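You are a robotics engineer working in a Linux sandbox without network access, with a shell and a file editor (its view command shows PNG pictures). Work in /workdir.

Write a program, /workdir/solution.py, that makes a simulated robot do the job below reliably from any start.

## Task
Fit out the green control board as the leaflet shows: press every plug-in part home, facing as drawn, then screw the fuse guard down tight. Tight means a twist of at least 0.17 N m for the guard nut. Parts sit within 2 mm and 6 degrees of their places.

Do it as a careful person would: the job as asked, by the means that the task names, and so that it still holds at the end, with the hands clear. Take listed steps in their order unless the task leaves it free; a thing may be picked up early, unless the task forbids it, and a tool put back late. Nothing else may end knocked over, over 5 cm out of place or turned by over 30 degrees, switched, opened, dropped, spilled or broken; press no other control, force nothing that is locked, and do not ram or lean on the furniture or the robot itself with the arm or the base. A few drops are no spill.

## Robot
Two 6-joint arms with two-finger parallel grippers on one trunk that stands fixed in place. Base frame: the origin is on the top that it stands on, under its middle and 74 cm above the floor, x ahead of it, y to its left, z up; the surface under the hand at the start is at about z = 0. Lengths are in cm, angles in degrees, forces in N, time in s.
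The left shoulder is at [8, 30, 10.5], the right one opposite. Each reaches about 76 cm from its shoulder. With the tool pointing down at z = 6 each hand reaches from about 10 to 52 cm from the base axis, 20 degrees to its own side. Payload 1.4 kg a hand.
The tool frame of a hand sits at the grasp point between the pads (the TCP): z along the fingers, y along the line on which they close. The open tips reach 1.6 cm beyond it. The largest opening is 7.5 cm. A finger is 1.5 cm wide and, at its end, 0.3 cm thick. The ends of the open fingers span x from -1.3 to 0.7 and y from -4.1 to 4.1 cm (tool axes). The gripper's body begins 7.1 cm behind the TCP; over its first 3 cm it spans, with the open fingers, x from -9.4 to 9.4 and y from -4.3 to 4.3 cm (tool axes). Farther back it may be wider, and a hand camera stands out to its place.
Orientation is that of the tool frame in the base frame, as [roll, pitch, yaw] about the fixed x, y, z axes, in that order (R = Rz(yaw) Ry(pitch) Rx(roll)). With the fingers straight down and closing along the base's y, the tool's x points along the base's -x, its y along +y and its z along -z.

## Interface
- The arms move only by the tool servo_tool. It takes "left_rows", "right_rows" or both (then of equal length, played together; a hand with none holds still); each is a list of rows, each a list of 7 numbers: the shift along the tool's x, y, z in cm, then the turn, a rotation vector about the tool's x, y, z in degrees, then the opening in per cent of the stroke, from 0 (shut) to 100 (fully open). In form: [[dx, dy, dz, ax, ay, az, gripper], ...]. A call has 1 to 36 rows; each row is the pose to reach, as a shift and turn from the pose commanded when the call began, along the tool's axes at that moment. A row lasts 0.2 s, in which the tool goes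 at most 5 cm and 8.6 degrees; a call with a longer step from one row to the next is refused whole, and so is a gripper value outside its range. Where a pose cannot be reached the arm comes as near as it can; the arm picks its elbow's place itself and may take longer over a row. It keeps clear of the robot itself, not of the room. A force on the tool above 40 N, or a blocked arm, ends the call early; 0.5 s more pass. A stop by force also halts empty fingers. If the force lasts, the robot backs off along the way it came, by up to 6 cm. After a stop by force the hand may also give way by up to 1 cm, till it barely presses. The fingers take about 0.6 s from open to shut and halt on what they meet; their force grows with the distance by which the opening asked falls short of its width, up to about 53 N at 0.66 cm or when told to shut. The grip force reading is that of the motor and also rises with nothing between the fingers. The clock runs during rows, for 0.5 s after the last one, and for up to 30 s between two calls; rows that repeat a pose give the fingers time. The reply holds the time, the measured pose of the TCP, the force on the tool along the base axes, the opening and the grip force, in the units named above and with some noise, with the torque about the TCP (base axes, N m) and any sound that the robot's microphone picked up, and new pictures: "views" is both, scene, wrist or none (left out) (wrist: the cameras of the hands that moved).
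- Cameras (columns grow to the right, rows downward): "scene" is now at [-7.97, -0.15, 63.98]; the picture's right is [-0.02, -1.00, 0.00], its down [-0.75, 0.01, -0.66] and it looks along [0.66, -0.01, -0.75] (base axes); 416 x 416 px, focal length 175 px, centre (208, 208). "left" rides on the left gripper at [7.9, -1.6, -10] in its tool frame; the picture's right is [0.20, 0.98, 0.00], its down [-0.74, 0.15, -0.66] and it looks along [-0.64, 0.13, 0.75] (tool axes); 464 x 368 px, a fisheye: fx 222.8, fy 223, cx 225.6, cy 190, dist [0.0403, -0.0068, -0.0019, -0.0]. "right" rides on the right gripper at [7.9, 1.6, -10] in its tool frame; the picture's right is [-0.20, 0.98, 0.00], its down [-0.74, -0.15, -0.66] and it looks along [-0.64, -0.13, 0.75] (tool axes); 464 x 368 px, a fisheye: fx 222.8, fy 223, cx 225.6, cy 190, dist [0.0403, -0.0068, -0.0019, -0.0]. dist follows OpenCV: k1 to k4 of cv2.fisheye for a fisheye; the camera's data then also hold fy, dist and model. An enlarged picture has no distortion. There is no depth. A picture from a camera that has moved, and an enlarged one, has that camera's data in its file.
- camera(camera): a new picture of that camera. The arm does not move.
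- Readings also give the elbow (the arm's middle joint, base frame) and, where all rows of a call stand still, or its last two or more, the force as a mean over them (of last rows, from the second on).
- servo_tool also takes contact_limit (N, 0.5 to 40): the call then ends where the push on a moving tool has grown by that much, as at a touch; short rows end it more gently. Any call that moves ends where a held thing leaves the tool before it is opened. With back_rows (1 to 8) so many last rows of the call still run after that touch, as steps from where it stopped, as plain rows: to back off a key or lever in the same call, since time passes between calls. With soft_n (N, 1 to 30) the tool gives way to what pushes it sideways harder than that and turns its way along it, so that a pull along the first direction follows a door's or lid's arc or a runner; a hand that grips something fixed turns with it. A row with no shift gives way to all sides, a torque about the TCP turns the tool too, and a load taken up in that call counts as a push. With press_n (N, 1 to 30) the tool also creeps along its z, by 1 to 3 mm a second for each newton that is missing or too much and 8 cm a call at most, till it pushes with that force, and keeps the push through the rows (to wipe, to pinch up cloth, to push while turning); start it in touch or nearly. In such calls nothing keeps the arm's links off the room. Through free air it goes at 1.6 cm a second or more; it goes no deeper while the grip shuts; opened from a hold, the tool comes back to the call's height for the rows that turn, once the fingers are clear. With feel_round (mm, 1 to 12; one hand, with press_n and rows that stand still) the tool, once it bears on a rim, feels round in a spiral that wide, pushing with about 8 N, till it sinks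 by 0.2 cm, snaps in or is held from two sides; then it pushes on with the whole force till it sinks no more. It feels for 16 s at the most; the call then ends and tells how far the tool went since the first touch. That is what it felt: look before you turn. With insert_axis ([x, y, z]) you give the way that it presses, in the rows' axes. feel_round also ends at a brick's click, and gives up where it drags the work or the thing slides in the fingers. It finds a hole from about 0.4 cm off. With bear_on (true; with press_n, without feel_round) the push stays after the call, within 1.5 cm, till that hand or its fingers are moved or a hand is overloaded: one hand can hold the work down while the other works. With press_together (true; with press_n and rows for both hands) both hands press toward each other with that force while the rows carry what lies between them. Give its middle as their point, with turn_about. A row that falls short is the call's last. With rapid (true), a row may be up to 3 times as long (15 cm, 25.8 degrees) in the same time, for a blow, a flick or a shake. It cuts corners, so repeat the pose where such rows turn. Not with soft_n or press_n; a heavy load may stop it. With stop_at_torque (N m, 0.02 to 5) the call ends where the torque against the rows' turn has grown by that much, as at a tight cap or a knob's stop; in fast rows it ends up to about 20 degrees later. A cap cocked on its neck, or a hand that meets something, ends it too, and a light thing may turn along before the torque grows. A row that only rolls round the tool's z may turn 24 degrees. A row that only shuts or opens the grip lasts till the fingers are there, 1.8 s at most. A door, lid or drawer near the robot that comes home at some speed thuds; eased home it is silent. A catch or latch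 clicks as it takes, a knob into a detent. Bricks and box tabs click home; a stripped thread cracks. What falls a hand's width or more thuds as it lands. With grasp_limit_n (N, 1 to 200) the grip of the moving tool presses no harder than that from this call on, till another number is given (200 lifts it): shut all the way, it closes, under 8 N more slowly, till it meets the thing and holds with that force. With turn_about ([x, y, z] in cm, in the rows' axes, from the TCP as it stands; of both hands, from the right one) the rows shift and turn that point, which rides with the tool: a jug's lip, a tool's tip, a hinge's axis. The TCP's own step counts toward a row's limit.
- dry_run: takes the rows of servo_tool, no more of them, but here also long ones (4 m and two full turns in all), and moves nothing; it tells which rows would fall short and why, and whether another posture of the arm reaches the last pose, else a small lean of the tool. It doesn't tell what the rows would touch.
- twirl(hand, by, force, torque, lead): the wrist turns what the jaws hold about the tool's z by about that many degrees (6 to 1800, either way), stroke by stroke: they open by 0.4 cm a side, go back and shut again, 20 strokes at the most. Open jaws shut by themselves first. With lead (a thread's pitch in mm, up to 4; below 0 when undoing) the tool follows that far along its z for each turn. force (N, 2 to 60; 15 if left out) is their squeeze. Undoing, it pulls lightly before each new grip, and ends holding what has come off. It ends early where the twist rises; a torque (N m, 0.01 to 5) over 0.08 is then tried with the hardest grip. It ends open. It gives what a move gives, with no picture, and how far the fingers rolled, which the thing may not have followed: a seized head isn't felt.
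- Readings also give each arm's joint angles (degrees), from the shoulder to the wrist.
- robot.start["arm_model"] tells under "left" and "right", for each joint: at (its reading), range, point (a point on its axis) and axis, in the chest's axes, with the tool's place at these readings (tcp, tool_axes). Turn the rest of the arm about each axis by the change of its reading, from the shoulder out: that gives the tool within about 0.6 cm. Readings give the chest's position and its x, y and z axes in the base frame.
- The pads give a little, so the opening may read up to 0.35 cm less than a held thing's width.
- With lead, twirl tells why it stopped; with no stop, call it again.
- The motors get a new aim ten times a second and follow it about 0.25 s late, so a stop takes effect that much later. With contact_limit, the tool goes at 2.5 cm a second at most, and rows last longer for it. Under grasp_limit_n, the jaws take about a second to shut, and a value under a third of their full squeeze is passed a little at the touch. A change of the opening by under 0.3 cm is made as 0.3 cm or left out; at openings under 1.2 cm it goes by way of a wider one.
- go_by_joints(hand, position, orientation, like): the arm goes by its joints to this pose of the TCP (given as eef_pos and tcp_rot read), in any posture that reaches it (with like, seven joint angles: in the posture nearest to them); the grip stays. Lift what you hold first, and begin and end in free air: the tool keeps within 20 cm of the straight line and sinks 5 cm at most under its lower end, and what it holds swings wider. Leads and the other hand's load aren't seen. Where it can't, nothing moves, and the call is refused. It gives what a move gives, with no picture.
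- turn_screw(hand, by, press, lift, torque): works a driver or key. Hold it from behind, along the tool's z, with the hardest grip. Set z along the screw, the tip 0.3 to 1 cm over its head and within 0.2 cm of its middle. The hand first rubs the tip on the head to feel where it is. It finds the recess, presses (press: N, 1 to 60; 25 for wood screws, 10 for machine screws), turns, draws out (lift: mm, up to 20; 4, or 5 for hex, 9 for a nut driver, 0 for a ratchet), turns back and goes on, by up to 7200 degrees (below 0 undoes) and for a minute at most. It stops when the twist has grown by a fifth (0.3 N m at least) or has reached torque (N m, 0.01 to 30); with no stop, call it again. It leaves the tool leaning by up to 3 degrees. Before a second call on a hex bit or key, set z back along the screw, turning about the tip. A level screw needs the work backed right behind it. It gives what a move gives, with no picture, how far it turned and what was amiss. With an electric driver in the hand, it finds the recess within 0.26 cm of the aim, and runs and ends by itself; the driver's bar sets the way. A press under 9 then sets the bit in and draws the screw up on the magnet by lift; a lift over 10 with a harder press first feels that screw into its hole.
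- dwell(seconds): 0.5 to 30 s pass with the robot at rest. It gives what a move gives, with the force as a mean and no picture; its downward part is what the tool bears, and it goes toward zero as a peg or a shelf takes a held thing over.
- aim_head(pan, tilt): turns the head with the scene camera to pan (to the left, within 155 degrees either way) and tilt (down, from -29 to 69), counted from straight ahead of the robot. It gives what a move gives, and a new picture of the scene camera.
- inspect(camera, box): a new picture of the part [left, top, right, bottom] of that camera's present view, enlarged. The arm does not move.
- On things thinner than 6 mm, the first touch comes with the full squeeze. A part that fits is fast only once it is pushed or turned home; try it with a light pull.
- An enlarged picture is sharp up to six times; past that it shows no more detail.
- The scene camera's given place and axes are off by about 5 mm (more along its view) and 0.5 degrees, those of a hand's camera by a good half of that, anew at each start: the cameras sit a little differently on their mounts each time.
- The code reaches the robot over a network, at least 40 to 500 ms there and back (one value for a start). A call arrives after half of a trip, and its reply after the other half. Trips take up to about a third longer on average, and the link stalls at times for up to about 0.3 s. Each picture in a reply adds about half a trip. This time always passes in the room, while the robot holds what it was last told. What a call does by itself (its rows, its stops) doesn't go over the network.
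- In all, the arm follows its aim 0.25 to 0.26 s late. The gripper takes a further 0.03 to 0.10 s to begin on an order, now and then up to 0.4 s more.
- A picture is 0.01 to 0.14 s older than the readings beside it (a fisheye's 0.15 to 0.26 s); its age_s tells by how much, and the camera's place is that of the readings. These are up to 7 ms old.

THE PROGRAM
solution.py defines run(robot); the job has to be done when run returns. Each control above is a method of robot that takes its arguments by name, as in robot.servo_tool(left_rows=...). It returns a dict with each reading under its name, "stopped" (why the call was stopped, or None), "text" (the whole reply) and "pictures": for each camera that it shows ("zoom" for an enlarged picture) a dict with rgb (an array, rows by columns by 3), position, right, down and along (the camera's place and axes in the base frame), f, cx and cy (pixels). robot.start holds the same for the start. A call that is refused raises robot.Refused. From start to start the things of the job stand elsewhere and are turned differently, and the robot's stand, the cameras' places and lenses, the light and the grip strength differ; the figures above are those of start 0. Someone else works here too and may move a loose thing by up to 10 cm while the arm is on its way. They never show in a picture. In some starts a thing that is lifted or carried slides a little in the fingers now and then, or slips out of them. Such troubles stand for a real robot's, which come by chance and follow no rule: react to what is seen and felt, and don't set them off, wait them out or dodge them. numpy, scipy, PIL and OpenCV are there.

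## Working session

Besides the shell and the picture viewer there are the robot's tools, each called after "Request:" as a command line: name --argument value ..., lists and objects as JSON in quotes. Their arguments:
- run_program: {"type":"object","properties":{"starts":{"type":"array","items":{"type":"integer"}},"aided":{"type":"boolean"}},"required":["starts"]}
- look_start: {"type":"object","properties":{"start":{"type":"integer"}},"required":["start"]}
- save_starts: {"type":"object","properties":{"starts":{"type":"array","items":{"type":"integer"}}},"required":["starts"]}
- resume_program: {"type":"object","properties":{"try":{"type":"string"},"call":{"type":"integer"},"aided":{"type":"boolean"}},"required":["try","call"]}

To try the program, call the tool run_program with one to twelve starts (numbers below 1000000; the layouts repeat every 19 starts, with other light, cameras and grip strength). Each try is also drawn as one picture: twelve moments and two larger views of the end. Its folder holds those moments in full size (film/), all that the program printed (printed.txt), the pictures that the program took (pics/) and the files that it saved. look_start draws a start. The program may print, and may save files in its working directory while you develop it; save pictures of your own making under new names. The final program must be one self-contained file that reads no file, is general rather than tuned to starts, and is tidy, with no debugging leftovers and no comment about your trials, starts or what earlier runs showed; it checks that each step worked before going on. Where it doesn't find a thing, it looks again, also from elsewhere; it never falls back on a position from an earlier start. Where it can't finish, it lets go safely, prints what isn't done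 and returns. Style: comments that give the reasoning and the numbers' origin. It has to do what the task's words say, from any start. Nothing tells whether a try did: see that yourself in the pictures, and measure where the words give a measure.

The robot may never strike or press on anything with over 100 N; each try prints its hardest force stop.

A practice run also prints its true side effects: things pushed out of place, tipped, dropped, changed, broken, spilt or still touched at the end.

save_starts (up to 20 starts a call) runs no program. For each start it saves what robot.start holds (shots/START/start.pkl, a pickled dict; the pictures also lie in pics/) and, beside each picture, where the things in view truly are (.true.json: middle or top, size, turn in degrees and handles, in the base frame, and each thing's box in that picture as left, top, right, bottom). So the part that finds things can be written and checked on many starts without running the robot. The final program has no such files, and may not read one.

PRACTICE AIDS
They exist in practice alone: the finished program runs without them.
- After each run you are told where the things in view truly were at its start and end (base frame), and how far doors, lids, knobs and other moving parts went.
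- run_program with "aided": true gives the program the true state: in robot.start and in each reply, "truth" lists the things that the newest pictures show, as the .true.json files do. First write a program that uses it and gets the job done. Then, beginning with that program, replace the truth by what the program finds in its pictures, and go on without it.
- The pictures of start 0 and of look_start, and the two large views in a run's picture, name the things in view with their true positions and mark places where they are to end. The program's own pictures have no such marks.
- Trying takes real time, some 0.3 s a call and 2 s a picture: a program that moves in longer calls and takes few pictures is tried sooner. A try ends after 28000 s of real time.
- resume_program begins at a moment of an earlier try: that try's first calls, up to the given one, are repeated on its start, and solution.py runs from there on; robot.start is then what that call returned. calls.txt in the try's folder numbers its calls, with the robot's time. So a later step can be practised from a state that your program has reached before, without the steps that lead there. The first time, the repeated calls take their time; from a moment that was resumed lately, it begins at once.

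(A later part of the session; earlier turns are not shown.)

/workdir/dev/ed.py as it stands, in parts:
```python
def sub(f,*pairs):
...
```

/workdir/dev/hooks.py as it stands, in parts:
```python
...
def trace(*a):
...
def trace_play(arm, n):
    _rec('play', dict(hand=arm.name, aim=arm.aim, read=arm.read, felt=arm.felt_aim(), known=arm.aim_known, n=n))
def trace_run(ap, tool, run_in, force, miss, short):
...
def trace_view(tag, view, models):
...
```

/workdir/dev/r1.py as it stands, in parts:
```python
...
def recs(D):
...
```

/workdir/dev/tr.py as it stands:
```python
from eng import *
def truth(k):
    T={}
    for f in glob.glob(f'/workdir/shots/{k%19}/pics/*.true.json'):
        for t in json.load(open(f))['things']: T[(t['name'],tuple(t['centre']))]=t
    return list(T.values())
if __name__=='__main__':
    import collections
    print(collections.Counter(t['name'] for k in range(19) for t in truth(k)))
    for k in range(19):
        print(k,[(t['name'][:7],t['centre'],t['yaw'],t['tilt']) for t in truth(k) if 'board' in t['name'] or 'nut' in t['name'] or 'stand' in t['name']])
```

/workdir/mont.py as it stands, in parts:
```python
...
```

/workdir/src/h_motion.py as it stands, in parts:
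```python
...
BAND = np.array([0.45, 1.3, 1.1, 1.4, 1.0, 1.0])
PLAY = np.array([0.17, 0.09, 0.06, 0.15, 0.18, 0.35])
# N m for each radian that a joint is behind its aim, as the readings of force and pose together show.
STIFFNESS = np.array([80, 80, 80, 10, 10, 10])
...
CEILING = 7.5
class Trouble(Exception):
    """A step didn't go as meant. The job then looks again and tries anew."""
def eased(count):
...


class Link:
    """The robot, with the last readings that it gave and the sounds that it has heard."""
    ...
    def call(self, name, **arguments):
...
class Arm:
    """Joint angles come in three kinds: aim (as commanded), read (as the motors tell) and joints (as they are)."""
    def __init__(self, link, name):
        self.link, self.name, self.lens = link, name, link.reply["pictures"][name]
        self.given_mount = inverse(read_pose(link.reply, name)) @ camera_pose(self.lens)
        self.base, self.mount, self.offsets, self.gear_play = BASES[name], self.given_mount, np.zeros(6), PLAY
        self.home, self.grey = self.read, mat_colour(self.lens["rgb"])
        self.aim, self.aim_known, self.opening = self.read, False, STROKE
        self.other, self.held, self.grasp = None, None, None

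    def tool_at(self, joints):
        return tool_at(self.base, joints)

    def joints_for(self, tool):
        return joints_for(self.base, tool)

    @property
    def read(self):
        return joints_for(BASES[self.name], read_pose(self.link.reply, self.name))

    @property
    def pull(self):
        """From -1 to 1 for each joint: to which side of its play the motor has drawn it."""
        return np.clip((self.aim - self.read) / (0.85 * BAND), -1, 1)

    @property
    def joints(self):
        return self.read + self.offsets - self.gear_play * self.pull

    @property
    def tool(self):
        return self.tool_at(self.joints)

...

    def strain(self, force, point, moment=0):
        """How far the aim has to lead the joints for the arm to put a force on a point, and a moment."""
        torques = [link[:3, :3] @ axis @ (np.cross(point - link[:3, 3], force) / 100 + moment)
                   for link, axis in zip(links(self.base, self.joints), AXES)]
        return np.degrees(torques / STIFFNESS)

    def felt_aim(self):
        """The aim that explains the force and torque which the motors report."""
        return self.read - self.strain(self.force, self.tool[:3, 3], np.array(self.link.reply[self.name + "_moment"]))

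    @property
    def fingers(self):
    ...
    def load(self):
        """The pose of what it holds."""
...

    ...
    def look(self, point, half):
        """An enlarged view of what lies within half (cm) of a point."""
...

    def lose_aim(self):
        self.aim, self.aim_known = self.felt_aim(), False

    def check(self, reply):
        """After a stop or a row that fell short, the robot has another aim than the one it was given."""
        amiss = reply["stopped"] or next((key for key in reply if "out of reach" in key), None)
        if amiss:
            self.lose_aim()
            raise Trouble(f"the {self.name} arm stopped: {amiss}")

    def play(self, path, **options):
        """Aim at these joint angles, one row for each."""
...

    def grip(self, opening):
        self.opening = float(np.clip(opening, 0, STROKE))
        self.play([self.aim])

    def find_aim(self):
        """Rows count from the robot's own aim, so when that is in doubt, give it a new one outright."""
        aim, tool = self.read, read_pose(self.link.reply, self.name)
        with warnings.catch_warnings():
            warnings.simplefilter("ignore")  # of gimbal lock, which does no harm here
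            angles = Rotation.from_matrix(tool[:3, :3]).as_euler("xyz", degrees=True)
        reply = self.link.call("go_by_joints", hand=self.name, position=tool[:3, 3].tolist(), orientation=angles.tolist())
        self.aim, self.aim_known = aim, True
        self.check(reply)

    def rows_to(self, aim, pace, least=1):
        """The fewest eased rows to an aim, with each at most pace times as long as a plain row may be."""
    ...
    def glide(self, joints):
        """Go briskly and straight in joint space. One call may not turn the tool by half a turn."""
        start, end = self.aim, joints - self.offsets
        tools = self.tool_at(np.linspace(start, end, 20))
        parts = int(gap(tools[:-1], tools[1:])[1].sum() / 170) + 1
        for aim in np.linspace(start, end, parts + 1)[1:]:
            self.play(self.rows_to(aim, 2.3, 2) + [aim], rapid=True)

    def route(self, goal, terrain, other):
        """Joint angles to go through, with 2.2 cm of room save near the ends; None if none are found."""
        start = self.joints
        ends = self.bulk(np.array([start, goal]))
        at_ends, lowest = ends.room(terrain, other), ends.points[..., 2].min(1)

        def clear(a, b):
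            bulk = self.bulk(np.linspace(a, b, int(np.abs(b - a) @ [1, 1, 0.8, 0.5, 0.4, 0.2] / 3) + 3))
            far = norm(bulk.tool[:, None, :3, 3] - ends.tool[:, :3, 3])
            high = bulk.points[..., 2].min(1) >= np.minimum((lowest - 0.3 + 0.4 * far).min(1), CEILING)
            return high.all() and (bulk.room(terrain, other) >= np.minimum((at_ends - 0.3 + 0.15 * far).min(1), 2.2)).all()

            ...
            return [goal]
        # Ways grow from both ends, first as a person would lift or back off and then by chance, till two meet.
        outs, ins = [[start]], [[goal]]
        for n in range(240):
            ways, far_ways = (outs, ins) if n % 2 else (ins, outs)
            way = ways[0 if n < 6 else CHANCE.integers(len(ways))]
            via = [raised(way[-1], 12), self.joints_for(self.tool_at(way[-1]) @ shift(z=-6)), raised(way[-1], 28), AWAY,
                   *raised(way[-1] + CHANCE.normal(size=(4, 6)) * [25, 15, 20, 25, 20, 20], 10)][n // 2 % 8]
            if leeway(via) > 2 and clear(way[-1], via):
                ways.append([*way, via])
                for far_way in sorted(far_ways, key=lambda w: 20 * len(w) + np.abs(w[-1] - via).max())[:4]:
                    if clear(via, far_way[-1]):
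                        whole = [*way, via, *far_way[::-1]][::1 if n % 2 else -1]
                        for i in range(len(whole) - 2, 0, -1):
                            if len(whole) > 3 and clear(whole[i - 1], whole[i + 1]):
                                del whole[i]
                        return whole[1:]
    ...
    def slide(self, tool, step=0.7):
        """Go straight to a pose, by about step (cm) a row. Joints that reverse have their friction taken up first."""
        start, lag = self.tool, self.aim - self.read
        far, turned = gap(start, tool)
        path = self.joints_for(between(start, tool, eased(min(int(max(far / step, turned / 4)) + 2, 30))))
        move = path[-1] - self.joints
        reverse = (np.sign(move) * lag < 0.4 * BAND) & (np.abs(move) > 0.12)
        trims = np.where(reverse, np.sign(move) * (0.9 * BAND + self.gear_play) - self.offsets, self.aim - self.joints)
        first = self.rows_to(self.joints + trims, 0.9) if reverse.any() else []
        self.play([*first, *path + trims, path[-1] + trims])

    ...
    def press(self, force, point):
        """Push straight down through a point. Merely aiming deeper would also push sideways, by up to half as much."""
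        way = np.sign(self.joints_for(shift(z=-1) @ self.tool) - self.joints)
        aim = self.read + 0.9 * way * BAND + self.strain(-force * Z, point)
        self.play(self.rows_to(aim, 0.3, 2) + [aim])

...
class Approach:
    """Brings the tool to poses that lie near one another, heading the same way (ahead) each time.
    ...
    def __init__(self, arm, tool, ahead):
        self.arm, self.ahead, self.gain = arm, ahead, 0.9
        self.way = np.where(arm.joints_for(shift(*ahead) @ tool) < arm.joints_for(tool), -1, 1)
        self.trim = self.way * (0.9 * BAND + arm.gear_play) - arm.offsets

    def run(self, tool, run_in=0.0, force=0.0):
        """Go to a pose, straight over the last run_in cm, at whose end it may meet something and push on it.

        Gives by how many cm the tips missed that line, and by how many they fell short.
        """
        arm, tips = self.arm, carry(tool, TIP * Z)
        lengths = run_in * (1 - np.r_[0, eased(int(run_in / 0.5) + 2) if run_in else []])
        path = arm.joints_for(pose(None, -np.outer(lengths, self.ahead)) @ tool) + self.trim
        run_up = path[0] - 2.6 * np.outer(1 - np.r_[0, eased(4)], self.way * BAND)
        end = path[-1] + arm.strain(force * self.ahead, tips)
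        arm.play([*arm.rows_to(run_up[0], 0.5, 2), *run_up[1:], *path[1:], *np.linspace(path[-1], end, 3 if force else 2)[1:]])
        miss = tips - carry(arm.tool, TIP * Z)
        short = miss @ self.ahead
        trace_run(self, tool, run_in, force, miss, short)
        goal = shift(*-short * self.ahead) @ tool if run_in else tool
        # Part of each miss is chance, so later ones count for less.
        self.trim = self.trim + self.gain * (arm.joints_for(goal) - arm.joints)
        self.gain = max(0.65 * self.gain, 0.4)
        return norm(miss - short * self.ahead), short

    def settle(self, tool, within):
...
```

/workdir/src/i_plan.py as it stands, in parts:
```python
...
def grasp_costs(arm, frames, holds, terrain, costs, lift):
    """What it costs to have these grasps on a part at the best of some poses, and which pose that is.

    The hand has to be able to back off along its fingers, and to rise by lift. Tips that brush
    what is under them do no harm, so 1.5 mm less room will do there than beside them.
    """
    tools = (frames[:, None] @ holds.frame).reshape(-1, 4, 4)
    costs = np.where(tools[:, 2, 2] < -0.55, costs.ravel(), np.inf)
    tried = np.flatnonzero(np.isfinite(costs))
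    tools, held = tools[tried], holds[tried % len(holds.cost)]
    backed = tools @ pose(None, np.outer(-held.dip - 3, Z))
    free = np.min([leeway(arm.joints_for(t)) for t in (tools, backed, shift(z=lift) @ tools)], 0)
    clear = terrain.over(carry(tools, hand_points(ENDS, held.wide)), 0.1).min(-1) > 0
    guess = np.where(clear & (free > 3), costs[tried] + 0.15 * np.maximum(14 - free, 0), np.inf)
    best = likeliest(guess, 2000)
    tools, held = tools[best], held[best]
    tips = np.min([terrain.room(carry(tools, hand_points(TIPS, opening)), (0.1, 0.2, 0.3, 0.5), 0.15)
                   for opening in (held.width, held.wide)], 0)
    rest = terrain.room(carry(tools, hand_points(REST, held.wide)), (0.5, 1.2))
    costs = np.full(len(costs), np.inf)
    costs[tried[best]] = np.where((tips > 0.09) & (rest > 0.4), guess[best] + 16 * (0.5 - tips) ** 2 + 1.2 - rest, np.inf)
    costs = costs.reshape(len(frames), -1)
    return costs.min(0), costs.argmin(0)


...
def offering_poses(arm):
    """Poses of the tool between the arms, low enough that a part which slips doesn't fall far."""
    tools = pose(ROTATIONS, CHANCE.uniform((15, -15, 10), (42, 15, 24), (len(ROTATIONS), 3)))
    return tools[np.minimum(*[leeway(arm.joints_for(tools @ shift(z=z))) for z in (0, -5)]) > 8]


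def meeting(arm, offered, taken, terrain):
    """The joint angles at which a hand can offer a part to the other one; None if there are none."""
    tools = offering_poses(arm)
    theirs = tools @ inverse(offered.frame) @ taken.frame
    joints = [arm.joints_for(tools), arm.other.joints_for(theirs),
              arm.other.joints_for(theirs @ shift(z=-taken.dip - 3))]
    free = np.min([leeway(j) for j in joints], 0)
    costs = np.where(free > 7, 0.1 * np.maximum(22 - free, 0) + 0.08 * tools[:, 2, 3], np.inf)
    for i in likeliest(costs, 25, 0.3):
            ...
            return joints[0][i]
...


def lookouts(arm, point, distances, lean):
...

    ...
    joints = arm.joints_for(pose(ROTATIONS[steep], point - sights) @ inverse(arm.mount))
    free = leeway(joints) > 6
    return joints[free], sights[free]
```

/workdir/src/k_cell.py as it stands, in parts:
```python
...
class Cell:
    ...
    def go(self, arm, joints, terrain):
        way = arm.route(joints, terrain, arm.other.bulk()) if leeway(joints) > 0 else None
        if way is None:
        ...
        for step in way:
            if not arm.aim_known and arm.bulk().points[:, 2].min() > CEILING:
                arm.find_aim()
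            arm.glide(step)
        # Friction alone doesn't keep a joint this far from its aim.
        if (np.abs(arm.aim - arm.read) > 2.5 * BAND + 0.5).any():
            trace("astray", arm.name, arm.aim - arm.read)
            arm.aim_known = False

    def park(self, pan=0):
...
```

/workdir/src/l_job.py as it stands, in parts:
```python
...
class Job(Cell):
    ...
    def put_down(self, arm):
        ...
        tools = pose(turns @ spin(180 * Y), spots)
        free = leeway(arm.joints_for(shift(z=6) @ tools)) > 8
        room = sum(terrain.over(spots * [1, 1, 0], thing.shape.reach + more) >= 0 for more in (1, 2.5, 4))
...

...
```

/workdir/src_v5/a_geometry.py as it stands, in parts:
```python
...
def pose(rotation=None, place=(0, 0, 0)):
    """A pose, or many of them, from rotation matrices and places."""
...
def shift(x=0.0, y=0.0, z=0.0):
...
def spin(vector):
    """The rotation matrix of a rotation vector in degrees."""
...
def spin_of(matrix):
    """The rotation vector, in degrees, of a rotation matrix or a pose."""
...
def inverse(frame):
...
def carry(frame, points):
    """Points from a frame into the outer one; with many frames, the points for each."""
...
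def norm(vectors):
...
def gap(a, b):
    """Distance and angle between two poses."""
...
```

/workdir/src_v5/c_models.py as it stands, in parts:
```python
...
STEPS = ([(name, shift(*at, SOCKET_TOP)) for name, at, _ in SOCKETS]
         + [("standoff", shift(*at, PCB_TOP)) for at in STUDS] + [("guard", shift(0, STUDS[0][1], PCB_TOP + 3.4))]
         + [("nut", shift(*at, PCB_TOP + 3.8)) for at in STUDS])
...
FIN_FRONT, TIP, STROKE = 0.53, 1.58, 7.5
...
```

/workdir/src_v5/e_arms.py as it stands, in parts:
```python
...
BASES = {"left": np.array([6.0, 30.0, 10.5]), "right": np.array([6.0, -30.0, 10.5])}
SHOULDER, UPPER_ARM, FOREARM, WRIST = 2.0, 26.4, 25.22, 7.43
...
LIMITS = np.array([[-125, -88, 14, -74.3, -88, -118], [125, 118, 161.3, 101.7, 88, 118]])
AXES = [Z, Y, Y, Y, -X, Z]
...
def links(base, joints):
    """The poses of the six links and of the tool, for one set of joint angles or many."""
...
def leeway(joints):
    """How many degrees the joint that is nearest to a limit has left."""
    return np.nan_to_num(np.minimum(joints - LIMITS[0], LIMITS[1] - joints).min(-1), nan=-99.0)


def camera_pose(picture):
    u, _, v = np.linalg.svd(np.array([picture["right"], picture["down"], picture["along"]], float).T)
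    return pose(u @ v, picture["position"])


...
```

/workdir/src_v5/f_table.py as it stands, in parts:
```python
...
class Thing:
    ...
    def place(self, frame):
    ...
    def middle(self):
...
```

```bash
cd /workdir && ls runs | tail -12; W=220 ./L 019_start24 | tail -40; cat L
```

```text
016_start12
016_start2
016_start8
017_start0
017_start19
017_start38
017_start57
018_start21
018_start22
018_start24
018_start27
019_start24
   0 c0 a0 59.36 [ 41.08  30.73  61.64  87.63  -0.   101.08] [ 40.89  31.32  60.02  89.13   0.03 100.24] True
   0 c0 range -160.00 72.00 [  52.12   29.59   63.37   87.03    0.   -107.88] [ 41.45  28.72  64.7   86.58  -0.   113.45] [ 52.4   45.44  64.7   97.12   0.   113.45]
 398 c1 start TRUTH {'centre': [44.0, -42.0, 0.8], 'yaw': -164.0, 'tilt': 0, 'foot_top_z': [0.0, 1.5]}
 398 c1 start lag [-0.11  2.04  1.52 -1.13  0.18  0.1 ] F [ 0.2 -0.4  7. ] M [-0.1   0.01 -0.01] w 2.18 50.50 q6 97.6
 404 c3 back lag [-0.3  -2.23  1.25 -1.72  0.23 -1.41] F [2.3 2.6 0.4] M [-0.03  0.04 -0.05] w 3.76 0.00 q6 -110.4 off [0.07 0.2  0.6 ] 0.6
 406 c4 shut lag [-0.32 -1.8   0.51 -0.78  0.15 -0.72] F [ 1.6  1.7 -0.9] M [-0.05  0.05 -0.02] w 2.24 10.50 q6 -111.1 off [0.06 0.03 0.64] -0.2
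 411 c5 fwd lag [ 0.39 -1.9   0.55 -0.58  0.23  1.54] F [ 1.3  1.2 -0.1] M [ 0.01 -0.1   0.05] w 2.24 10.60 q6 110.4 off [-0.06  0.07  0.72] -0.6
 411 c6 stroke TRUTH {'centre': [44.0, -42.0, 0.8], 'yaw': -164.0, 'tilt': 0, 'foot_top_z': [0.0, 1.5]}
 411 c6 turned 0.00 of 232.00
 421 c10 clutch8 lag [-0.42 -1.8   0.21 -0.69  0.05  1.65] F [ 0.6 -0.8 -0.3] M [0.04 0.   0.05] w 2.24 10.60 q6 8.4 off [ 0.13 -0.09  0.81] -0.8
 421 c11 clutch TRUTH {'centre': [44.0, -42.0, 0.8], 'yaw': -164.0, 'tilt': 0, 'foot_top_z': [0.0, 1.5]}
 428 c15 clutch14 lag [-0.54 -1.8   0.01 -0.54  0.37  1.43] F [1.1 1.1 0.2] M [ 0.07 -0.02  0.03] w 2.24 14.10 q6 8.7 off [ 0.14 -0.1   0.9 ] -0.7
 428 c16 clutch TRUTH {'centre': [44.0, -42.0, 0.8], 'yaw': -164.0, 'tilt': 0, 'foot_top_z': [0.0, 1.5]}
 433 c19 full lag [ 0.38  0.42 -1.49  1.35 -0.07 -0.63] F [-0.6 -2.5  0.7] M [ 0.11  0.   -0.03] w 2.18 50.40 q6 -0.9 off [-0.09  0.02  0.52] -0.4
 434 c20 step1 lag [-0.03 -0.25 -0.73  0.8   0.05  1.19] F [ 0.6 -0.8  1. ] M [0.12 0.08 0.03] w 2.18 50.00 q6 0.4 off [-0.08 -0.02  0.53] 0.4
 435 c21 step2 lag [ 0.05 -0.23 -0.68  0.84  0.01  1.47] F [2.1 0.1 0. ] M [0.19 0.   0.04] w 2.18 50.10 q6 1.1 off [-0.12 -0.1   0.51] 1.2
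 435 c22 step TRUTH {'centre': [36.7, 0.3, 6.5], 'yaw': 42.0, 'tilt': 0, 'foot_top_z': [5.7, 7.2]}
 437 c23 step3 lag [-0.01 -0.32 -0.51  0.76  0.11  1.22] F [2.2 1.1 0.1] M [0.17 0.06 0.04] w 2.18 49.70 q6 2.2 off [-0.15 -0.05  0.5 ] 2.4
 438 c24 step4 lag [-0.04 -0.29 -0.58  0.71  0.19  1.29] F [ 0.4 -1.6 -0.2] M [0.2  0.   0.06] w 2.18 49.70 q6 3.1 off [-0.1  -0.05  0.5 ] 3.3
 438 c25 step TRUTH {'centre': [36.7, 0.3, 6.5], 'yaw': 40.0, 'tilt': 0, 'foot_top_z': [5.7, 7.2]}
 440 c26 step5 lag [-0.06 -0.41 -0.43  0.59  0.15  1.37] F [-0.3 -2.2 -0.1] M [ 0.27 -0.02  0.04] w 2.18 50.10 q6 3.9 off [-0.09 -0.02  0.52] 4.2
 441 c27 step6 lag [-0.03 -0.47 -0.25  0.58  0.13  1.51] F [ 1.6 -0.4  0.6] M [0.15 0.   0.03] w 2.18 49.60 q6 4.7 off [-0.15 -0.05  0.5 ] 5.1
 441 c28 step TRUTH {'centre': [36.7, 0.3, 6.5], 'yaw': 38.0, 'tilt': 0, 'foot_top_z': [5.7, 7.2]}
 442 c29 step7 lag [-0.   -0.48 -0.24  0.59  0.15  1.14] F [ 1.3 -0.1 -0.3] M [0.3  0.03 0.03] w 2.18 49.90 q6 6.0 off [-0.16 -0.05  0.5 ] 6.5
 444 c30 step8 lag [-0.04 -0.49 -0.22  0.59  0.21  1.3 ] F [ 2.5 -0.8 -0.4] M [ 0.18 -0.03  0.07] w 2.18 49.60 q6 6.7 off [-0.16 -0.04  0.5 ] 7.3
 444 c31 step TRUTH {'centre': [36.7, 0.3, 6.5], 'yaw': 36.0, 'tilt': 0, 'foot_top_z': [5.7, 7.2]}
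 445 c32 step9 lag [-0.06 -0.46 -0.27  0.63  0.18  1.49] F [2.  0.4 0.2] M [0.22 0.01 0.05] w 2.18 49.90 q6 7.4 off [-0.16 -0.02  0.5 ] 8.1
 446 c33 step10 lag [-0.03 -0.6  -0.03  0.45  0.17  1.22] F [ 0.7 -0.2 -1.1] M [ 0.33 -0.02  0.05] w 2.18 49.60 q6 8.6 off [-0.17 -0.02  0.5 ] 9.4
 446 c34 step TRUTH {'centre': [36.7, 0.3, 6.5], 'yaw': 34.0, 'tilt': 0, 'foot_top_z': [5.7, 7.2]}
 448 c35 step11 lag [-0.08 -0.59 -0.05  0.46  0.24  1.37] F [ 2.1 -0.5 -0.7] M [ 0.25 -0.01  0.09] w 2.18 49.60 q6 9.4 off [-0.16  0.    0.5 ] 10.2
 449 c36 step12 lag [-0.06 -0.57 -0.09  0.49  0.22  1.4 ] F [ 1.2 -1.2  0.5] M [ 0.27 -0.04  0.07] w 2.18 50.10 q6 10.3 off [-0.17 -0.02  0.51] 11.2
 449 c37 step TRUTH {'centre': [44.0, -42.0, 0.8], 'yaw': -164.0, 'tilt': 0, 'foot_top_z': [0.0, 1.5]}
 451 c39 end TRUTH {'centre': [44.0, -42.0, 0.8], 'yaw': -164.0, 'tilt': 0, 'foot_top_z': [0.0, 1.5]}
 451 c39 END real 435.29 cpu 1.50
#!/bin/bash
# L run_suffix [grep -E pattern to keep] 
f=$(ls -d /workdir/runs/*$1 | tail -1)/log.txt
grep -v -E 'candidate|KEY .*(joints allow|times; it)' $f | grep -E "${2:-.}" | cut -c1-${W:-200}
```

```bash
cd /workdir && cat src/a_geometry.py | sed -n 1,110p
```

```text
import warnings
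from dataclasses import dataclass, replace
from functools import cached_property, lru_cache

import cv2
import numpy as np
from numpy.lib.stride_tricks import sliding_window_view
from scipy.linalg import block_diag
from scipy.spatial import ConvexHull
from scipy.spatial.transform import Rotation

cv2.setNumThreads(1)
CHANCE = np.random.default_rng(0)


# ----------------------------------------------------------------------------------------------
# Poses: 4 x 4 matrices, lengths in cm, angles in degrees
# ----------------------------------------------------------------------------------------------

X, Y, Z = np.eye(3)


def pose(rotation=None, place=(0, 0, 0)):
    """A pose, or many of them, from rotation matrices and places."""
    rotation = np.eye(3) if rotation is None else rotation
    out = np.zeros(np.broadcast_shapes(rotation.shape[:-2], np.shape(place)[:-1]) + (4, 4))
    out[..., :3, :3], out[..., :3, 3], out[..., 3, 3] = rotation, place, 1
    return out


def shift(x=0.0, y=0.0, z=0.0):
    return pose(None, (x, y, z))


def spin(vector):
    """The rotation matrix of a rotation vector in degrees."""
    return cv2.Rodrigues(np.radians(np.asarray(vector, float)))[0]


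def turn(vector):
    return pose(spin(vector))


def spin_of(matrix):
    """The rotation vector, in degrees, of a rotation matrix or a pose."""
    return Rotation.from_matrix(matrix[..., :3, :3]).as_rotvec(degrees=True)


def inverse(frame):
    return np.linalg.inv(frame)


def carry(frame, points):
    """Points from a frame into the outer one; with many frames, the points for each."""
    origin = frame[:3, 3] if frame.ndim == 2 else frame[..., None, :3, 3]
    return np.asarray(points, float) @ np.swapaxes(frame[..., :3, :3], -1, -2) + origin


def norm(vectors):
    return np.linalg.norm(vectors, axis=-1)


def unit(vectors):
    vectors = np.asarray(vectors, float)
    return vectors / (norm(vectors)[..., None] + 1e-12)


def angle(a, b):
    return float(np.degrees(np.arccos(np.clip(unit(a) @ unit(b), -1, 1))))


def gap(a, b):
    """Distance and angle between two poses."""
    return norm(a[..., :3, 3] - b[..., :3, 3]), norm(spin_of(inverse(a) @ b))


def swing(a, b):
    """The shortest rotation that takes direction a to direction b."""
    axis = np.cross(a, b)
    if norm(axis) < 1e-9:
        axis = np.cross(a, X if abs(unit(a)[0]) < 0.9 else Y)
    return spin(unit(axis) * angle(a, b))


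def between(a, b, shares):
    """Poses on the straight way from one to another."""
    turns = Rotation.from_rotvec(np.outer(shares, spin_of(inverse(a) @ b)), degrees=True).as_matrix()
    return pose(a[:3, :3] @ turns, a[:3, 3] + np.outer(shares, b[:3, 3] - a[:3, 3]))


def turned_about(frame, rotation, point):
    """The pose after a rotation, in the outer axes, about a point."""
    return pose(rotation, point - rotation @ point) @ frame


# ----------------------------------------------------------------------------------------------
# Shapes: every thing is a union of convex solids, which serves both for pictures and for contact
# ----------------------------------------------------------------------------------------------

class Solid:
    """The convex hull of some corners, made of one stuff; its edges may be rounded."""

    def __init__(self, corners, stuff, radius=0.0):
        self.corners, self.stuff, self.radius = np.array(corners, float), stuff, radius
        equations = ConvexHull(self.corners).equations
        self.planes = equations[np.unique(equations.round(5) + 0.0, axis=0, return_index=True)[1]]
        on = np.abs(self.corners @ self.planes[:, :3].T + self.planes[:, 3]) < 1e-4
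        faces = np.argwhere(np.triu(on.T.astype(int) @ on, 1) == 2)
        self.edges = np.array([[*np.flatnonzero(on[:, a] & on[:, b]), a, b] for a, b in faces])
```

```bash
cd /workdir/dev && cat p1.py && cat > n1.py <<'E'
import pickle,sys,glob
exec(''.join(open(f).read() for f in sorted(glob.glob('/workdir/src/*.py'))))
from tr import truth
for k in range(19):
    T=truth(k); b=[t for t in T if 'board' in t['name']][0]
    S=pickle.load(open(f'/workdir/tmp/sv{k}.pkl','rb'))
    F=[t for t in S['things'] if t[0]=='board'][0][1] if isinstance(S,dict) else None
    out=[]
    for _,seat in STEPS[-2:]:
        p=(F@seat)[:3,3]; o=str(p[:2].round())
        for n,base in BASES.items():
            A=np.arange(0,720,4.); tools=np.array([pose(spin(-a*Z)@spin(180*Y),p+(.2+.7+TIP)*Z)@shift(x=.15) for a in A])
            Q=joints_for(base,tools); ok=leeway(Q)>4
            runs=[len(r) for r in ''.join('x' if v else ' ' for v in ok).split()]
            o+=' %s %3d j4 %3.0f-%3.0f'%(n[0],4*max(runs+[0]),np.nanmin(Q[:,3]),np.nanmax(Q[:,3]))
        out.append(o)
    print(k,' | '.join(out))
E
python n1.py
```

```text
# offline planner check on surveyed layouts
from eng import *
class FL:
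    def __init__(s,k): s.reply=pickle.load(open(f'/workdir/shots/{k}/start.pkl','rb')); s.start=s.reply
def job(k):
    J=Job(FL(k)); sv=pickle.load(open(f'/workdir/tmp/sv{k}.pkl','rb'))
    J.things=[Thing(n,f) for n,f in sv if n!='keep']; J.board=J.things[0]
    g=Terrain([]); g.heights=sv[-1][1]; J.ground=Terrain(FOOTING,g)
    for t in J.things:
        if t.loose: J.rest(t)
    return J
def check(k):
    J=job(k); out=[]
    for name,seat in STEPS:
        L=[t for t in J.things if t.name==name and t.loose]
        if not L: out.append(name[:4]+':none'); continue
        thing=sorted(L,key=lambda t:J.board.distance(t.middle))[0]
        seats=seat@thing.shape.alike; seats=seats[::2] if len(seats)>2 else seats
        holds=grasps(name); terrain=J.terrain(thing)
        starts={a:pick_costs(a,thing,holds,terrain) for a in J.arms}
        ends={a:seat_costs(a,name,J.board.frame@seats,holds,terrain)[0] for a in J.arms}
        chain,_=J.workable(thing,holds,chains(holds,starts,ends),terrain)
        s=min(v.min() for v in starts.values()); e=min(v.min() for v in ends.values())
        pts=carry(J.board.frame@seat,skin(thing.shape)); blk=min([(t.distance(pts),t.name) for t in J.things if t.loose and t is not thing]+[(9,'')])
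        out.append('%s:%s%s%s%s'%(name[:4],len(chain) if chain else 'NO','' if s<3 else '(p%.0f)'%s,'' if e<3 else '(s%.0f)'%e,'' if blk[0]>1 else '[%s %.1f]'%(blk[1][:6],blk[0])))
        thing.frame,thing.loose=J.board.frame@seat,False
    print(k,*out,flush=True)
if __name__=='__main__':
    for k in map(int,sys.argv[1:]): check(k)Traceback (most recent call last):
  File "/workdir/dev/n1.py", line 5, in <module>
    T=truth(k); b=[t for t in T if 'board' in t['name']][0]
                  ~~~~~~~~~~~~~~~~~~~~~~~~~~~~~~~~~~~~~~^^^
IndexError: list index out of range
```

```bash
cd /workdir/dev && sed -i "s/^    T=truth.*//; s/^    F=.*/    F=S[0][1]/" n1.py && python n1.py
```

```text
0 [36.  5.] l 236 j4  81- 90 r  36 j4  88-111 | [ 36. -12.] l   0 j4 101-111 r 240 j4  79- 84
1 [31.  1.] l 240 j4  81- 90 r 240 j4  82- 92 | [ 32. -17.] l   0 j4 nan-nan r 244 j4  78- 80
2 [ 31. -10.] l  20 j4  90-112 r 240 j4  78- 83 | [ 31. -27.] l   0 j4 nan-nan r 248 j4  78- 80
3 [36. 15.] l 240 j4  78- 83 r   0 j4 nan-nan | [36. -2.] l  60 j4  86-105 r 240 j4  82- 94
4 [37. 15.] l 240 j4  79- 85 r   0 j4 nan-nan | [37. -3.] l  48 j4  87-113 r 240 j4  83- 95
5 [36.  0.] l 108 j4  84- 98 r  96 j4  84- 99 | [ 36. -17.] l   0 j4 nan-nan r 240 j4  78- 83
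6 [ 32. -10.] l  16 j4  90-111 r 240 j4  78- 83 | [ 32. -27.] l   0 j4 nan-nan r 248 j4  78- 79
7 [31. 15.] l 244 j4  78- 80 r   0 j4  99-112 | [31. -3.] l 240 j4  83- 95 r 240 j4  80- 87
8 [32. -1.] l 240 j4  82- 93 r 236 j4  81- 91 | [ 32. -18.] l   0 j4 nan-nan r 244 j4  78- 80
9 [37.  6.] l 240 j4  81- 91 r   8 j4  91-111 | [ 37. -11.] l   0 j4 102-111 r 240 j4  79- 87
10 [37. 25.] l 244 j4  78- 82 r   0 j4 nan-nan | [37.  8.] l 240 j4  81- 90 r   0 j4  94-111
11 [38.  6.] l 240 j4  82- 93 r   8 j4  91-111 | [ 38. -12.] l   0 j4 105-113 r 240 j4  80- 87
12 [ 37. -15.] l   0 j4 nan-nan r 240 j4  79- 84 | [ 37. -33.] l   0 j4 nan-nan r 244 j4  78- 81
13 [37.  5.] l 240 j4  82- 92 r  28 j4  89-113 | [ 37. -13.] l   0 j4 106-112 r 240 j4  79- 85
14 [37. -5.] l  24 j4  89-110 r 240 j4  81- 92 | [ 37. -22.] l   0 j4 nan-nan r 240 j4  78- 82
15 [36. -5.] l  36 j4  88-111 r 240 j4  81- 91 | [ 36. -22.] l   0 j4 nan-nan r 244 j4  78- 81
16 [ 36. -15.] l   0 j4 nan-nan r 240 j4  79- 84 | [ 36. -32.] l   0 j4 nan-nan r 244 j4  78- 81
17 [37. 10.] l 240 j4  80- 87 r   0 j4  97-111 | [37. -8.] l   0 j4  93-112 r 236 j4  80- 89
18 [36.  6.] l 240 j4  81- 90 r  16 j4  90-113 | [ 37. -11.] l   0 j4 100-110 r 240 j4  79- 86/workdir/dev/n1.py:15: RuntimeWarning: All-NaN slice encountered
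  o+=' %s %3d j4 %3.0f-%3.0f'%(n[0],4*max(runs+[0]),np.nanmin(Q[:,3]),np.nanmax(Q[:,3]))
```

```bash
cd /workdir/dev && cat r1.py; cat eng.py | head -30; cat ed.py
```

```text
from show import *
def recs(D):
    out=[]
    with open(D+'/rec.pkl','rb') as f:
        for _ in range(100000):
            try: out.append(pickle.load(f))
            except EOFError: break
    return out
def levers(q):
    """gravity levers (m): torque per unit weight of wrist+hand and of the elbow"""
    fr=links(np.zeros(3),q); hand=carry(fr[6],[-3.5,0,-11.]); elbow=fr[2][:3,3]; fore=fr[3][:3,3]
    return np.array([[f[:3,:3]@a@np.cross(p-f[:3,3],-Z)/100*(i<n) for i,(f,a) in enumerate(zip(fr,AXES))] for p,n in((hand,6),(fore,3),(elbow,2))])
if __name__=='__main__':
    R={D:recs(D) for D in sorted(glob.glob('/workdir/runs/018*'))}
    P=[d for D in R for k,d in R[D] if k=='play' and d['known']]
    lag=np.array([d['aim']-d['read'] for d in P]); felt=np.array([d['felt']-d['read'] for d in P])
    from plot import *
    U=[(n*2+(d['hand']=='right'),d) for n,D in enumerate(R) for k,d in R[D] if k=='run' and not d['force'] and not d['run_in']]
    c=np.array([n for n,d in U]); U=[d for n,d in U]; L=np.array([levers(d['read']) for d in U]); lg=np.array([d['aim']-d['read'] for d in U])
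    save([[scatter(lag[:,j],felt[:,j],0,'felt vs lag %d'%(j+1),(-6,6,-6,6)) for j in range(6)],[scatter(L[:,0,j]+(np.random.rand(len(U))*.1 if j==0 else 0),lg[:,j],c,'lag vs lever') for j in range(6)]])
import glob,os,sys,pickle,json,time
os.environ['OMP_NUM_THREADS']='1'; os.environ['OPENBLAS_NUM_THREADS']='1'
TRACE=[None]
def trace(*a):
    if TRACE[0]: TRACE[0](' '.join(('%.2f'%x if isinstance(x,(float,np.floating)) else np.array2string(x,precision=2,suppress_small=True,max_line_width=200) if isinstance(x,np.ndarray) else str(x)) for x in a))
for _f in sorted(glob.glob('/workdir/src/*.py')): exec(compile(open(_f).read(),_f,'exec'),globals())
sys.path.insert(0,'/workdir')
from mont import mont
np.set_printoptions(precision=3,suppress=True,linewidth=170)
def campose(p):
    u,_,v=np.linalg.svd(np.array([p['right'],p['down'],p['along']],float).T); return pose(u@v,p['position'])
def toolpose(r,h): return pose(Rotation.from_euler('xyz',r[h+'_tcp_rot'],degrees=True).as_matrix(),r[h+'_eef_pos'])
def draw(view,shape,frame,others=(),fit=None,s=1,gamma=0.75):
    im=np.clip(view.rgb*0.5,0,1)**gamma*255; im=cv2.resize(im[:,:,::-1].astype('uint8'),None,fx=s,fy=s,interpolation=cv2.INTER_CUBIC)
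    if shape is None: return im
    o=Outline(view,shape,frame,others,5)
    if len(o.points):
        o.seek(frame,3); m=o.misses(frame)
        for u,t,e in zip(view.project(carry(frame,o.points)),o.trust,m):
            c=(0,255,0) if t>.3 and abs(e)<1.2 else (0,255,255) if t>.3 else (0,0,255)
            cv2.circle(im,tuple((((u+.5)*s-.5)*16).astype(int)),14,c,-1,cv2.LINE_AA,4)
    return im
def devgrey(rgb):
    a=rgb.reshape(-1,3).astype(float); v=a.mean(1); s=(a.max(1)-a.min(1))/(a.max(1)+1)
    m=(v>75)&(v<190)&(s<0.22)
    return np.median(a[m],0)
def watchdog(seconds):
    import threading,faulthandler
    def bite():
        time.sleep(seconds); faulthandler.dump_traceback(file=open('watchdog.txt','w')); os._exit(3)
def sub(f,*pairs):
    s=open('/workdir/src/'+f).read()
    for a,b in pairs:
        assert a in s,(f,a); s=s.replace(a,b)
    open('/workdir/src/'+f,'w').write(s)
def between(f,a,b,new):
    """replace from the start of marker a up to (not including) marker b"""
    s=open('/workdir/src/'+f).read(); i=s.index(a); j=s.index(b,i+1) if b else len(s); open('/workdir/src/'+f,'w').write(s[:i]+new+s[j:])
```

```bash
cd /workdir/dev && cat > r2.py <<'E'
from r1 import *
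R={D:recs(D) for D in sorted(glob.glob('/workdir/runs/018*'))}
U=[d for D in R for k,d in R[D] if k=='run' and not d['force']]
U=[d for d in U if np.abs(d['aim']-d['read']).max()<3.3]
print(len(U))
def lever(q):
    fr=links(np.zeros(3),q); hand=fr[5][:3,3]*.5+fr[6][:3,3]*.5
    return np.array([f[:3,:3]@a@np.cross(hand-f[:3,3],-Z)/100 for f,a in zip(fr,AXES)])
L=np.array([lever(d['read']) for d in U]); lg=np.array([d['aim']-d['read'] for d in U]); W=np.array([d['way'] for d in U]); RI=np.array([d['run_in']>0 for d in U])
for j in range(6):
  for nm,m in(('settle',~RI),('runin',RI)):
    A=np.c_[W[:,j],W[:,j]*np.abs(L[:,j]),L[:,j]][m]; y=lg[m,j]; w=np.ones(len(y))
    for _ in range(8):
        c=np.linalg.lstsq(A*w[:,None],y*w,rcond=1e-6)[0]; r=y-A@c; w=1/np.sqrt(1+(r/.25)**2)
    print(j+1,nm,m.sum(),c.round(2),'mad',np.median(np.abs(r)).round(2),'lever',L[m,j].min().round(2),L[m,j].max().round(2),'way+',(W[m,j]>0).mean().round(2))
E
python r2.py
```

```text
93
1 settle 70 [0.33 0.   0.  ] mad 0.13 lever 0.0 0.0 way+ 0.77
1 runin 23 [0.46 0.   0.  ] mad 0.09 lever 0.0 0.0 way+ 0.61
2 settle 70 [ 0.34  3.25 -0.9 ] mad 0.18 lever 0.11 0.51 way+ 0.9
2 runin 23 [0.19 1.46 1.46] mad 0.15 lever 0.1 0.41 way+ 1.0
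3 settle 70 [ 1.04  0.26 -1.06] mad 0.15 lever 0.19 0.36 way+ 0.91
3 runin 23 [ 1.02  0.65 -0.76] mad 0.12 lever 0.19 0.37 way+ 0.91
4 settle 70 [1.21 1.77 1.47] mad 0.16 lever -0.05 0.13 way+ 0.0
4 runin 23 [ 1.34 -2.64 -0.34] mad 0.12 lever -0.04 0.12 way+ 0.0
5 settle 70 [ 0.92  3.21 -2.72] mad 0.11 lever -0.07 0.05 way+ 0.61
5 runin 23 [0.95 1.75 0.97] mad 0.1 lever -0.07 0.04 way+ 0.3
6 settle 70 [ 0.75 -3.34 -0.56] mad 0.11 lever -0.02 0.0 way+ 0.74
6 runin 23 [0.72 4.75 1.66] mad 0.11 lever -0.02 0.0 way+ 0.57
```

```bash
cd /workdir/dev && cat > /tmp/e.py <<'E'
from ed import *
sub('e_arms.py',('''    """How many degrees the joint that is nearest to a limit has left."""
    return np.nan_to_num(np.minimum(joints - LIMITS[0], LIMITS[1] - joints).min(-1), nan=-99.0)
''','''    """How many degrees the joint that is nearest to a limit has left.

    With the wrist over the base, a pose no longer tells which way the arm faces; 5 cm from there counts as a limit.
    """
    out = SHOULDER + np.sin(np.radians(np.cumsum(joints[..., 1:4], -1))) @ [UPPER_ARM, FOREARM, WRIST]
    left = np.minimum(joints - LIMITS[0], LIMITS[1] - joints).min(-1)
    return np.nan_to_num(np.minimum(left, 3 * (out - 5)), nan=-99.0)
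'''))
sub('h_motion.py',('''# N m for each radian''','''# More exactly, in degrees: its own friction, and for each metre by which the hand reaches out, more friction and sag.
FRICTION, LOADED, SAG = np.array([[0.38, 0.33, 1.05, 1.22, 0.95, 0.74], [0, 3.2, 0.3, 0, 0, 0], [0, 0.9, 1.0, 0, 0, 0]])
# N m for each radian'''),
('self.aim, self.aim_known, self.opening = self.read, False, STROKE','self.aim, self.opening = self.read, STROKE'),
('''    @property
    def read(self):''','''    def leeway(self, joints):
        return np.minimum(leeway(joints), leeway(joints - self.offsets))

    def lag(self, joints, way):
        """By how much the aim leads the readings of joints that move some way, from -1 to 1 for each."""
        origins = np.stack(links(self.base, joints), -1)[..., :2, 3, :] / 100
        levers = np.linalg.norm(origins[..., :6] - origins[..., 5:].mean(-1, keepdims=True), axis=-2)
        return way * (FRICTION + LOADED * levers) - SAG * levers

    def trim(self, joints, way):
        """What to add to joint angles to get the aim that takes them there, coming some way."""
        return self.lag(joints, way) + way * self.gear_play - self.offsets

    @property
    def read(self):'''),
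('''    def felt_aim(self):
        """The aim that explains the force and torque which the motors report."""
        return self.read - self.strain(self.force, self.tool[:3, 3], np.array(self.link.reply[self.name + "_moment"]))

''',''),
('''    def strain(self, force, point, moment=0):
        """How far the aim has to lead the joints for the arm to put a force on a point, and a moment."""
        torques = [link[:3, :3] @ axis @ (np.cross(point - link[:3, 3], force) / 100 + moment)
''','''    @property
    def twist(self):
        """The torque that resists a clockwise turn, as seen from above."""
        return self.link.reply[self.name + "_moment"][2]

    def strain(self, force, point):
        """How far the aim has to lead the joints for the arm to put a force on a point."""
        torques = [link[:3, :3] @ axis @ np.cross(point - link[:3, 3], force) / 100
'''),
('''    def lose_aim(self):
        self.aim, self.aim_known = self.felt_aim(), False

''',''),
('''        if amiss:
            self.lose_aim()
''','''        if amiss:
            self.find_aim()
'''),
('''        reply = self.link.call("go_by_joints", hand=self.name, position=tool[:3, 3].tolist(), orientation=angles.tolist())
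        self.aim, self.aim_known = aim, True
        self.check(reply)
''','''        self.aim = aim
        self.link.call("go_by_joints", hand=self.name, position=tool[:3, 3].tolist(), orientation=angles.tolist(),
                       like=self.link.reply[self.name + "_joint angles"])
        trace("found aim", self.name, self.aim - self.read, self.force)
'''),
('''            self.play(self.rows_to(aim, 2.3, 2) + [aim], rapid=True)
''','''            self.play(self.rows_to(aim, 2.3, 2) + [aim], rapid=True)
        # Friction alone doesn't keep a joint this far from its aim.
        if np.abs(self.aim - self.read).max() > 5:
            self.play([self.aim] * 3)
        if np.abs(self.aim - self.read).max() > 5:
            trace("astray", self.name, self.aim - self.read)
            self.find_aim()
            raise Trouble(f"the {self.name} arm has gone astray")
'''),
('''            bulk = self.bulk(np.linspace(a, b, int(np.abs(b - a) @ [1, 1, 0.8, 0.5, 0.4, 0.2] / 3) + 3))
''','''            path = np.linspace(a, b, int(np.abs(b - a) @ [1, 1, 0.8, 0.5, 0.4, 0.2] / 3) + 3)
            if self.leeway(path).min() < min(self.leeway(start), 0):
                return False
            bulk = self.bulk(path)
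'''),
('if leeway(via) > 2 and','if self.leeway(via) > 2 and'),
('np.sign(move) * (0.9 * BAND + self.gear_play) - self.offsets,','self.trim(self.joints, np.sign(move)),'),
('aim = self.read + 0.9 * way * BAND + self.strain','aim = self.read + self.lag(self.joints, way) + self.strain'),
('''        self.lose_aim()

    def relax''','''        self.find_aim()

    def relax'''),
('''        self.trim = self.way * (0.9 * BAND + arm.gear_play) - arm.offsets
''','''        self.trim = arm.trim(arm.joints_for(tool), self.way)
'''),
('''        run_up = path[0] - 2.6 * np.outer(1 - np.r_[0, eased(4)], self.way * BAND)
''','''        slack = arm.lag(path[0], self.way) - arm.lag(path[0], -self.way)
        run_up = path[0] - np.outer(1 - np.r_[0, eased(4)], 1.2 * slack + 0.4 * self.way)
'''))
open('/workdir/src/h_motion.py','a').write('''

class Winder:
    """Turns a nut stroke by stroke, with the tool upright over it. Angles count clockwise, as seen from above.

    The wrist's last axis lies 4.4 cm beside the fingers, so the whole arm has to go round in a small circle.
    """

    def __init__(self, arm, place):
        self.arm, self.place, self.height = arm, place, 0.0
        angles = np.arange(0, 720, 4.0)
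        free = arm.leeway(arm.joints_for(self.tools(angles))) > 4
        spans = np.split(angles, np.flatnonzero(np.diff(free)) + 1)[int(not free[0])::2]
        self.first, self.last = max(spans, key=len, default=angles[:1])[[0, -1]]
        self.angle, self.approach = self.first, None

    def tools(self, angles, rise=0.0):
        """The nut's head is 0.5 to 1.5 cm over its underside. The pads take its upper 8 mm, in their middle."""
        turns = Rotation.from_euler("z", -np.reshape(angles, (-1, 1)), degrees=True).as_matrix()
        return pose(turns @ spin(180 * Y), self.place + (self.height + rise + 0.7 + TIP) * Z) @ shift(x=0.15)

    def roll(self, angle, rise=0.0, pace=14):
        arm = self.arm
        shares = np.r_[0, eased(int(abs(angle - self.angle) / pace) + 2)]
        path = arm.joints_for(self.tools(self.angle + shares * (angle - self.angle), rise))
        aims = path + arm.trim(path, np.tanh(np.gradient(path, axis=0) / (0.01 * pace)))
        arm.play([*arm.rows_to(aims[0], 1.5), *aims[1:], aims[-1]], rapid=True)
        self.angle = angle

    def take(self, angle, force):
        """Go back to an angle with open fingers, come down round the nut and squeeze it."""
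        arm, tool = self.arm, self.tools(angle)[0]
        arm.grip(3.8)
        if angle != self.angle:
            self.roll(angle, 0.6)
        if angle != self.first or not self.approach:
            self.approach = Approach(arm, tool, -Z)
        self.approach.settle(tool, 0.15)
        arm.grip(0, force)
''')
sub('h_motion.py',('''    def grip(self, opening):
        self.opening = float(np.clip(opening, 0, STROKE))
        self.play([self.aim])
''','''    def grip(self, opening, force=200):
        self.opening = float(np.clip(opening, 0, STROKE))
        self.play([self.aim], grasp_limit_n=force)
'''))
sub('k_cell.py',('if leeway(joints) > 0 else None','if arm.leeway(joints) > 0 else None'),
('''            if not arm.aim_known and arm.bulk().points[:, 2].min() > CEILING:
                arm.find_aim()
            arm.glide(step)
        # Friction alone doesn't keep a joint this far from its aim.
        if (np.abs(arm.aim - arm.read) > 2.5 * BAND + 0.5).any():
            trace("astray", arm.name, arm.aim - arm.read)
            arm.aim_known = False
''','''            arm.glide(step)
'''))
sub('i_plan.py',('[leeway(arm.joints_for(t)) for t in','[arm.leeway(arm.joints_for(t)) for t in'),('*[leeway(arm.joints_for(tools @','*[arm.leeway(arm.joints_for(tools @'),
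('free = np.min([leeway(j) for j in joints], 0)','free = np.min([a.leeway(j) for a, j in zip((arm, arm.other, arm.other), joints)], 0)'),('free = leeway(joints) > 6','free = arm.leeway(joints) > 6'))
sub('l_job.py',('free = leeway(arm','free = arm.leeway(arm'))
E
PYTHONPATH=.:$PYTHONPATH python /tmp/e.py; sed -i "s/, felt=arm.felt_aim(), known=arm.aim_known//" hooks.py; grep -n "leeway(" ../src/*.py | grep -v "\.leeway" 
cd /workdir; cat > tmp/x7.py <<'E'
import pickle
def run(robot):
    robot.start.setdefault('pictures',{})
    S=pickle.load(open('/workdir/tmp/nut.pkl','rb')); s0=pickle.load(open('/workdir/shots/5/start.pkl','rb'))
    link=Link(robot); now=link.reply; link.reply={**now,'pictures':s0['pictures']}
    arm=Arm(link,'right'); arm.offsets=np.array([-0.17,-0.14,0.23,5.19,-0.41,2.71]); arm.mount=inverse(S['tool'])@S['camera']; arm.grey=S['grey']
    j=S['read0']+arm.offsets-PLAY*np.clip((S['aim0']-S['read0'])/(.85*BAND),-1,1)
    arm.base=arm.base+S['tool'][:3,3]-arm.tool_at(j)[:3,3]; arm.aim=S['aim']; arm.opening=0
    t=arm.tool[:3,3]; place=min([S['board']@seat for _,seat in STEPS[-2:]],key=lambda p:norm(p[:3,3]-t)); nut=place[:3,3]
    last={}
    def enlarge(camera,frame):
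        last['r']=link.call("inspect", camera=camera, box=[float(edge) for edge in frame]); return last['r']["pictures"]["zoom"]
    link.enlarge=enlarge
    def truth(tag):
        v=arm.look(nut+Z,4); T=last['r'].get('truth'); T=T['things'] if isinstance(T,dict) else T
        trace_view(tag,v,[])
        n=min([x for x in T if 'nut' in x['name']],key=lambda x:norm(np.array(x['centre'])-nut),default=None)
        trace(tag,'TRUTH',n and {k:v for k,v in n.items() if k not in('box','size','name')})
        return n
    def tell(tag):
        goal=W.tools(W.angle)[0]
        trace(tag,'lag',arm.aim-arm.read,'F',arm.force,'M',np.array(link.reply['right_moment']),'w',arm.width,link.reply['right_finger_force'],'off',carry(inverse(goal),arm.tool[:3,3]),'%.1f'%spin_of(inverse(goal)@arm.tool)[2])
    arm.find_aim()
    W=Winder(arm,nut); W.height=.48
    A=np.arange(W.first,W.last+1); W.angle=A[gap(W.tools(A),arm.tool)[1].argmin()]; trace('range',W.first,W.last,W.angle)
    n0=truth('start'); tell('start')
    for k in range(14):
        W.take(W.first,8); tell('shut'); W.roll(W.last); tell('fwd')
        n1=truth('stroke'); d=(n0['yaw']-n1['yaw'])%360; n0=n1; trace('turned',d,'of',W.last-W.first); W.height=max(n1['foot_top_z'][0]-5.24,0)
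        if d<.3*(W.last-W.first) or arm.twist>.35: break
    mid=(W.first+W.last)/2
    for N in (5,8,12,18):
        W.take(mid-20,N); tell('shut%d'%N); W.roll(mid-5,pace=4); tell('clutch%d'%N); W.roll(mid+10,pace=4); tell('clutch%d'%N); truth('clutch')
        if arm.twist>.4: break
    W.take(mid,200); tell('full')
    for k in range(6):
        W.roll(mid+1.5*(k+1),pace=4); tell('step'); 
        if k%2: truth('step')
        if arm.twist>.45: break
    arm.grip(3.8); truth('end')
E
python dev/build.py 900 tmp/x7.py
```

```text
../src/e_arms.py:55:def leeway(joints):
../src/h_motion.py:66:    def leeway(self, joints):
../src/h_motion.py:67:        return np.minimum(leeway(joints), leeway(joints - self.offsets))
2525 lines
```

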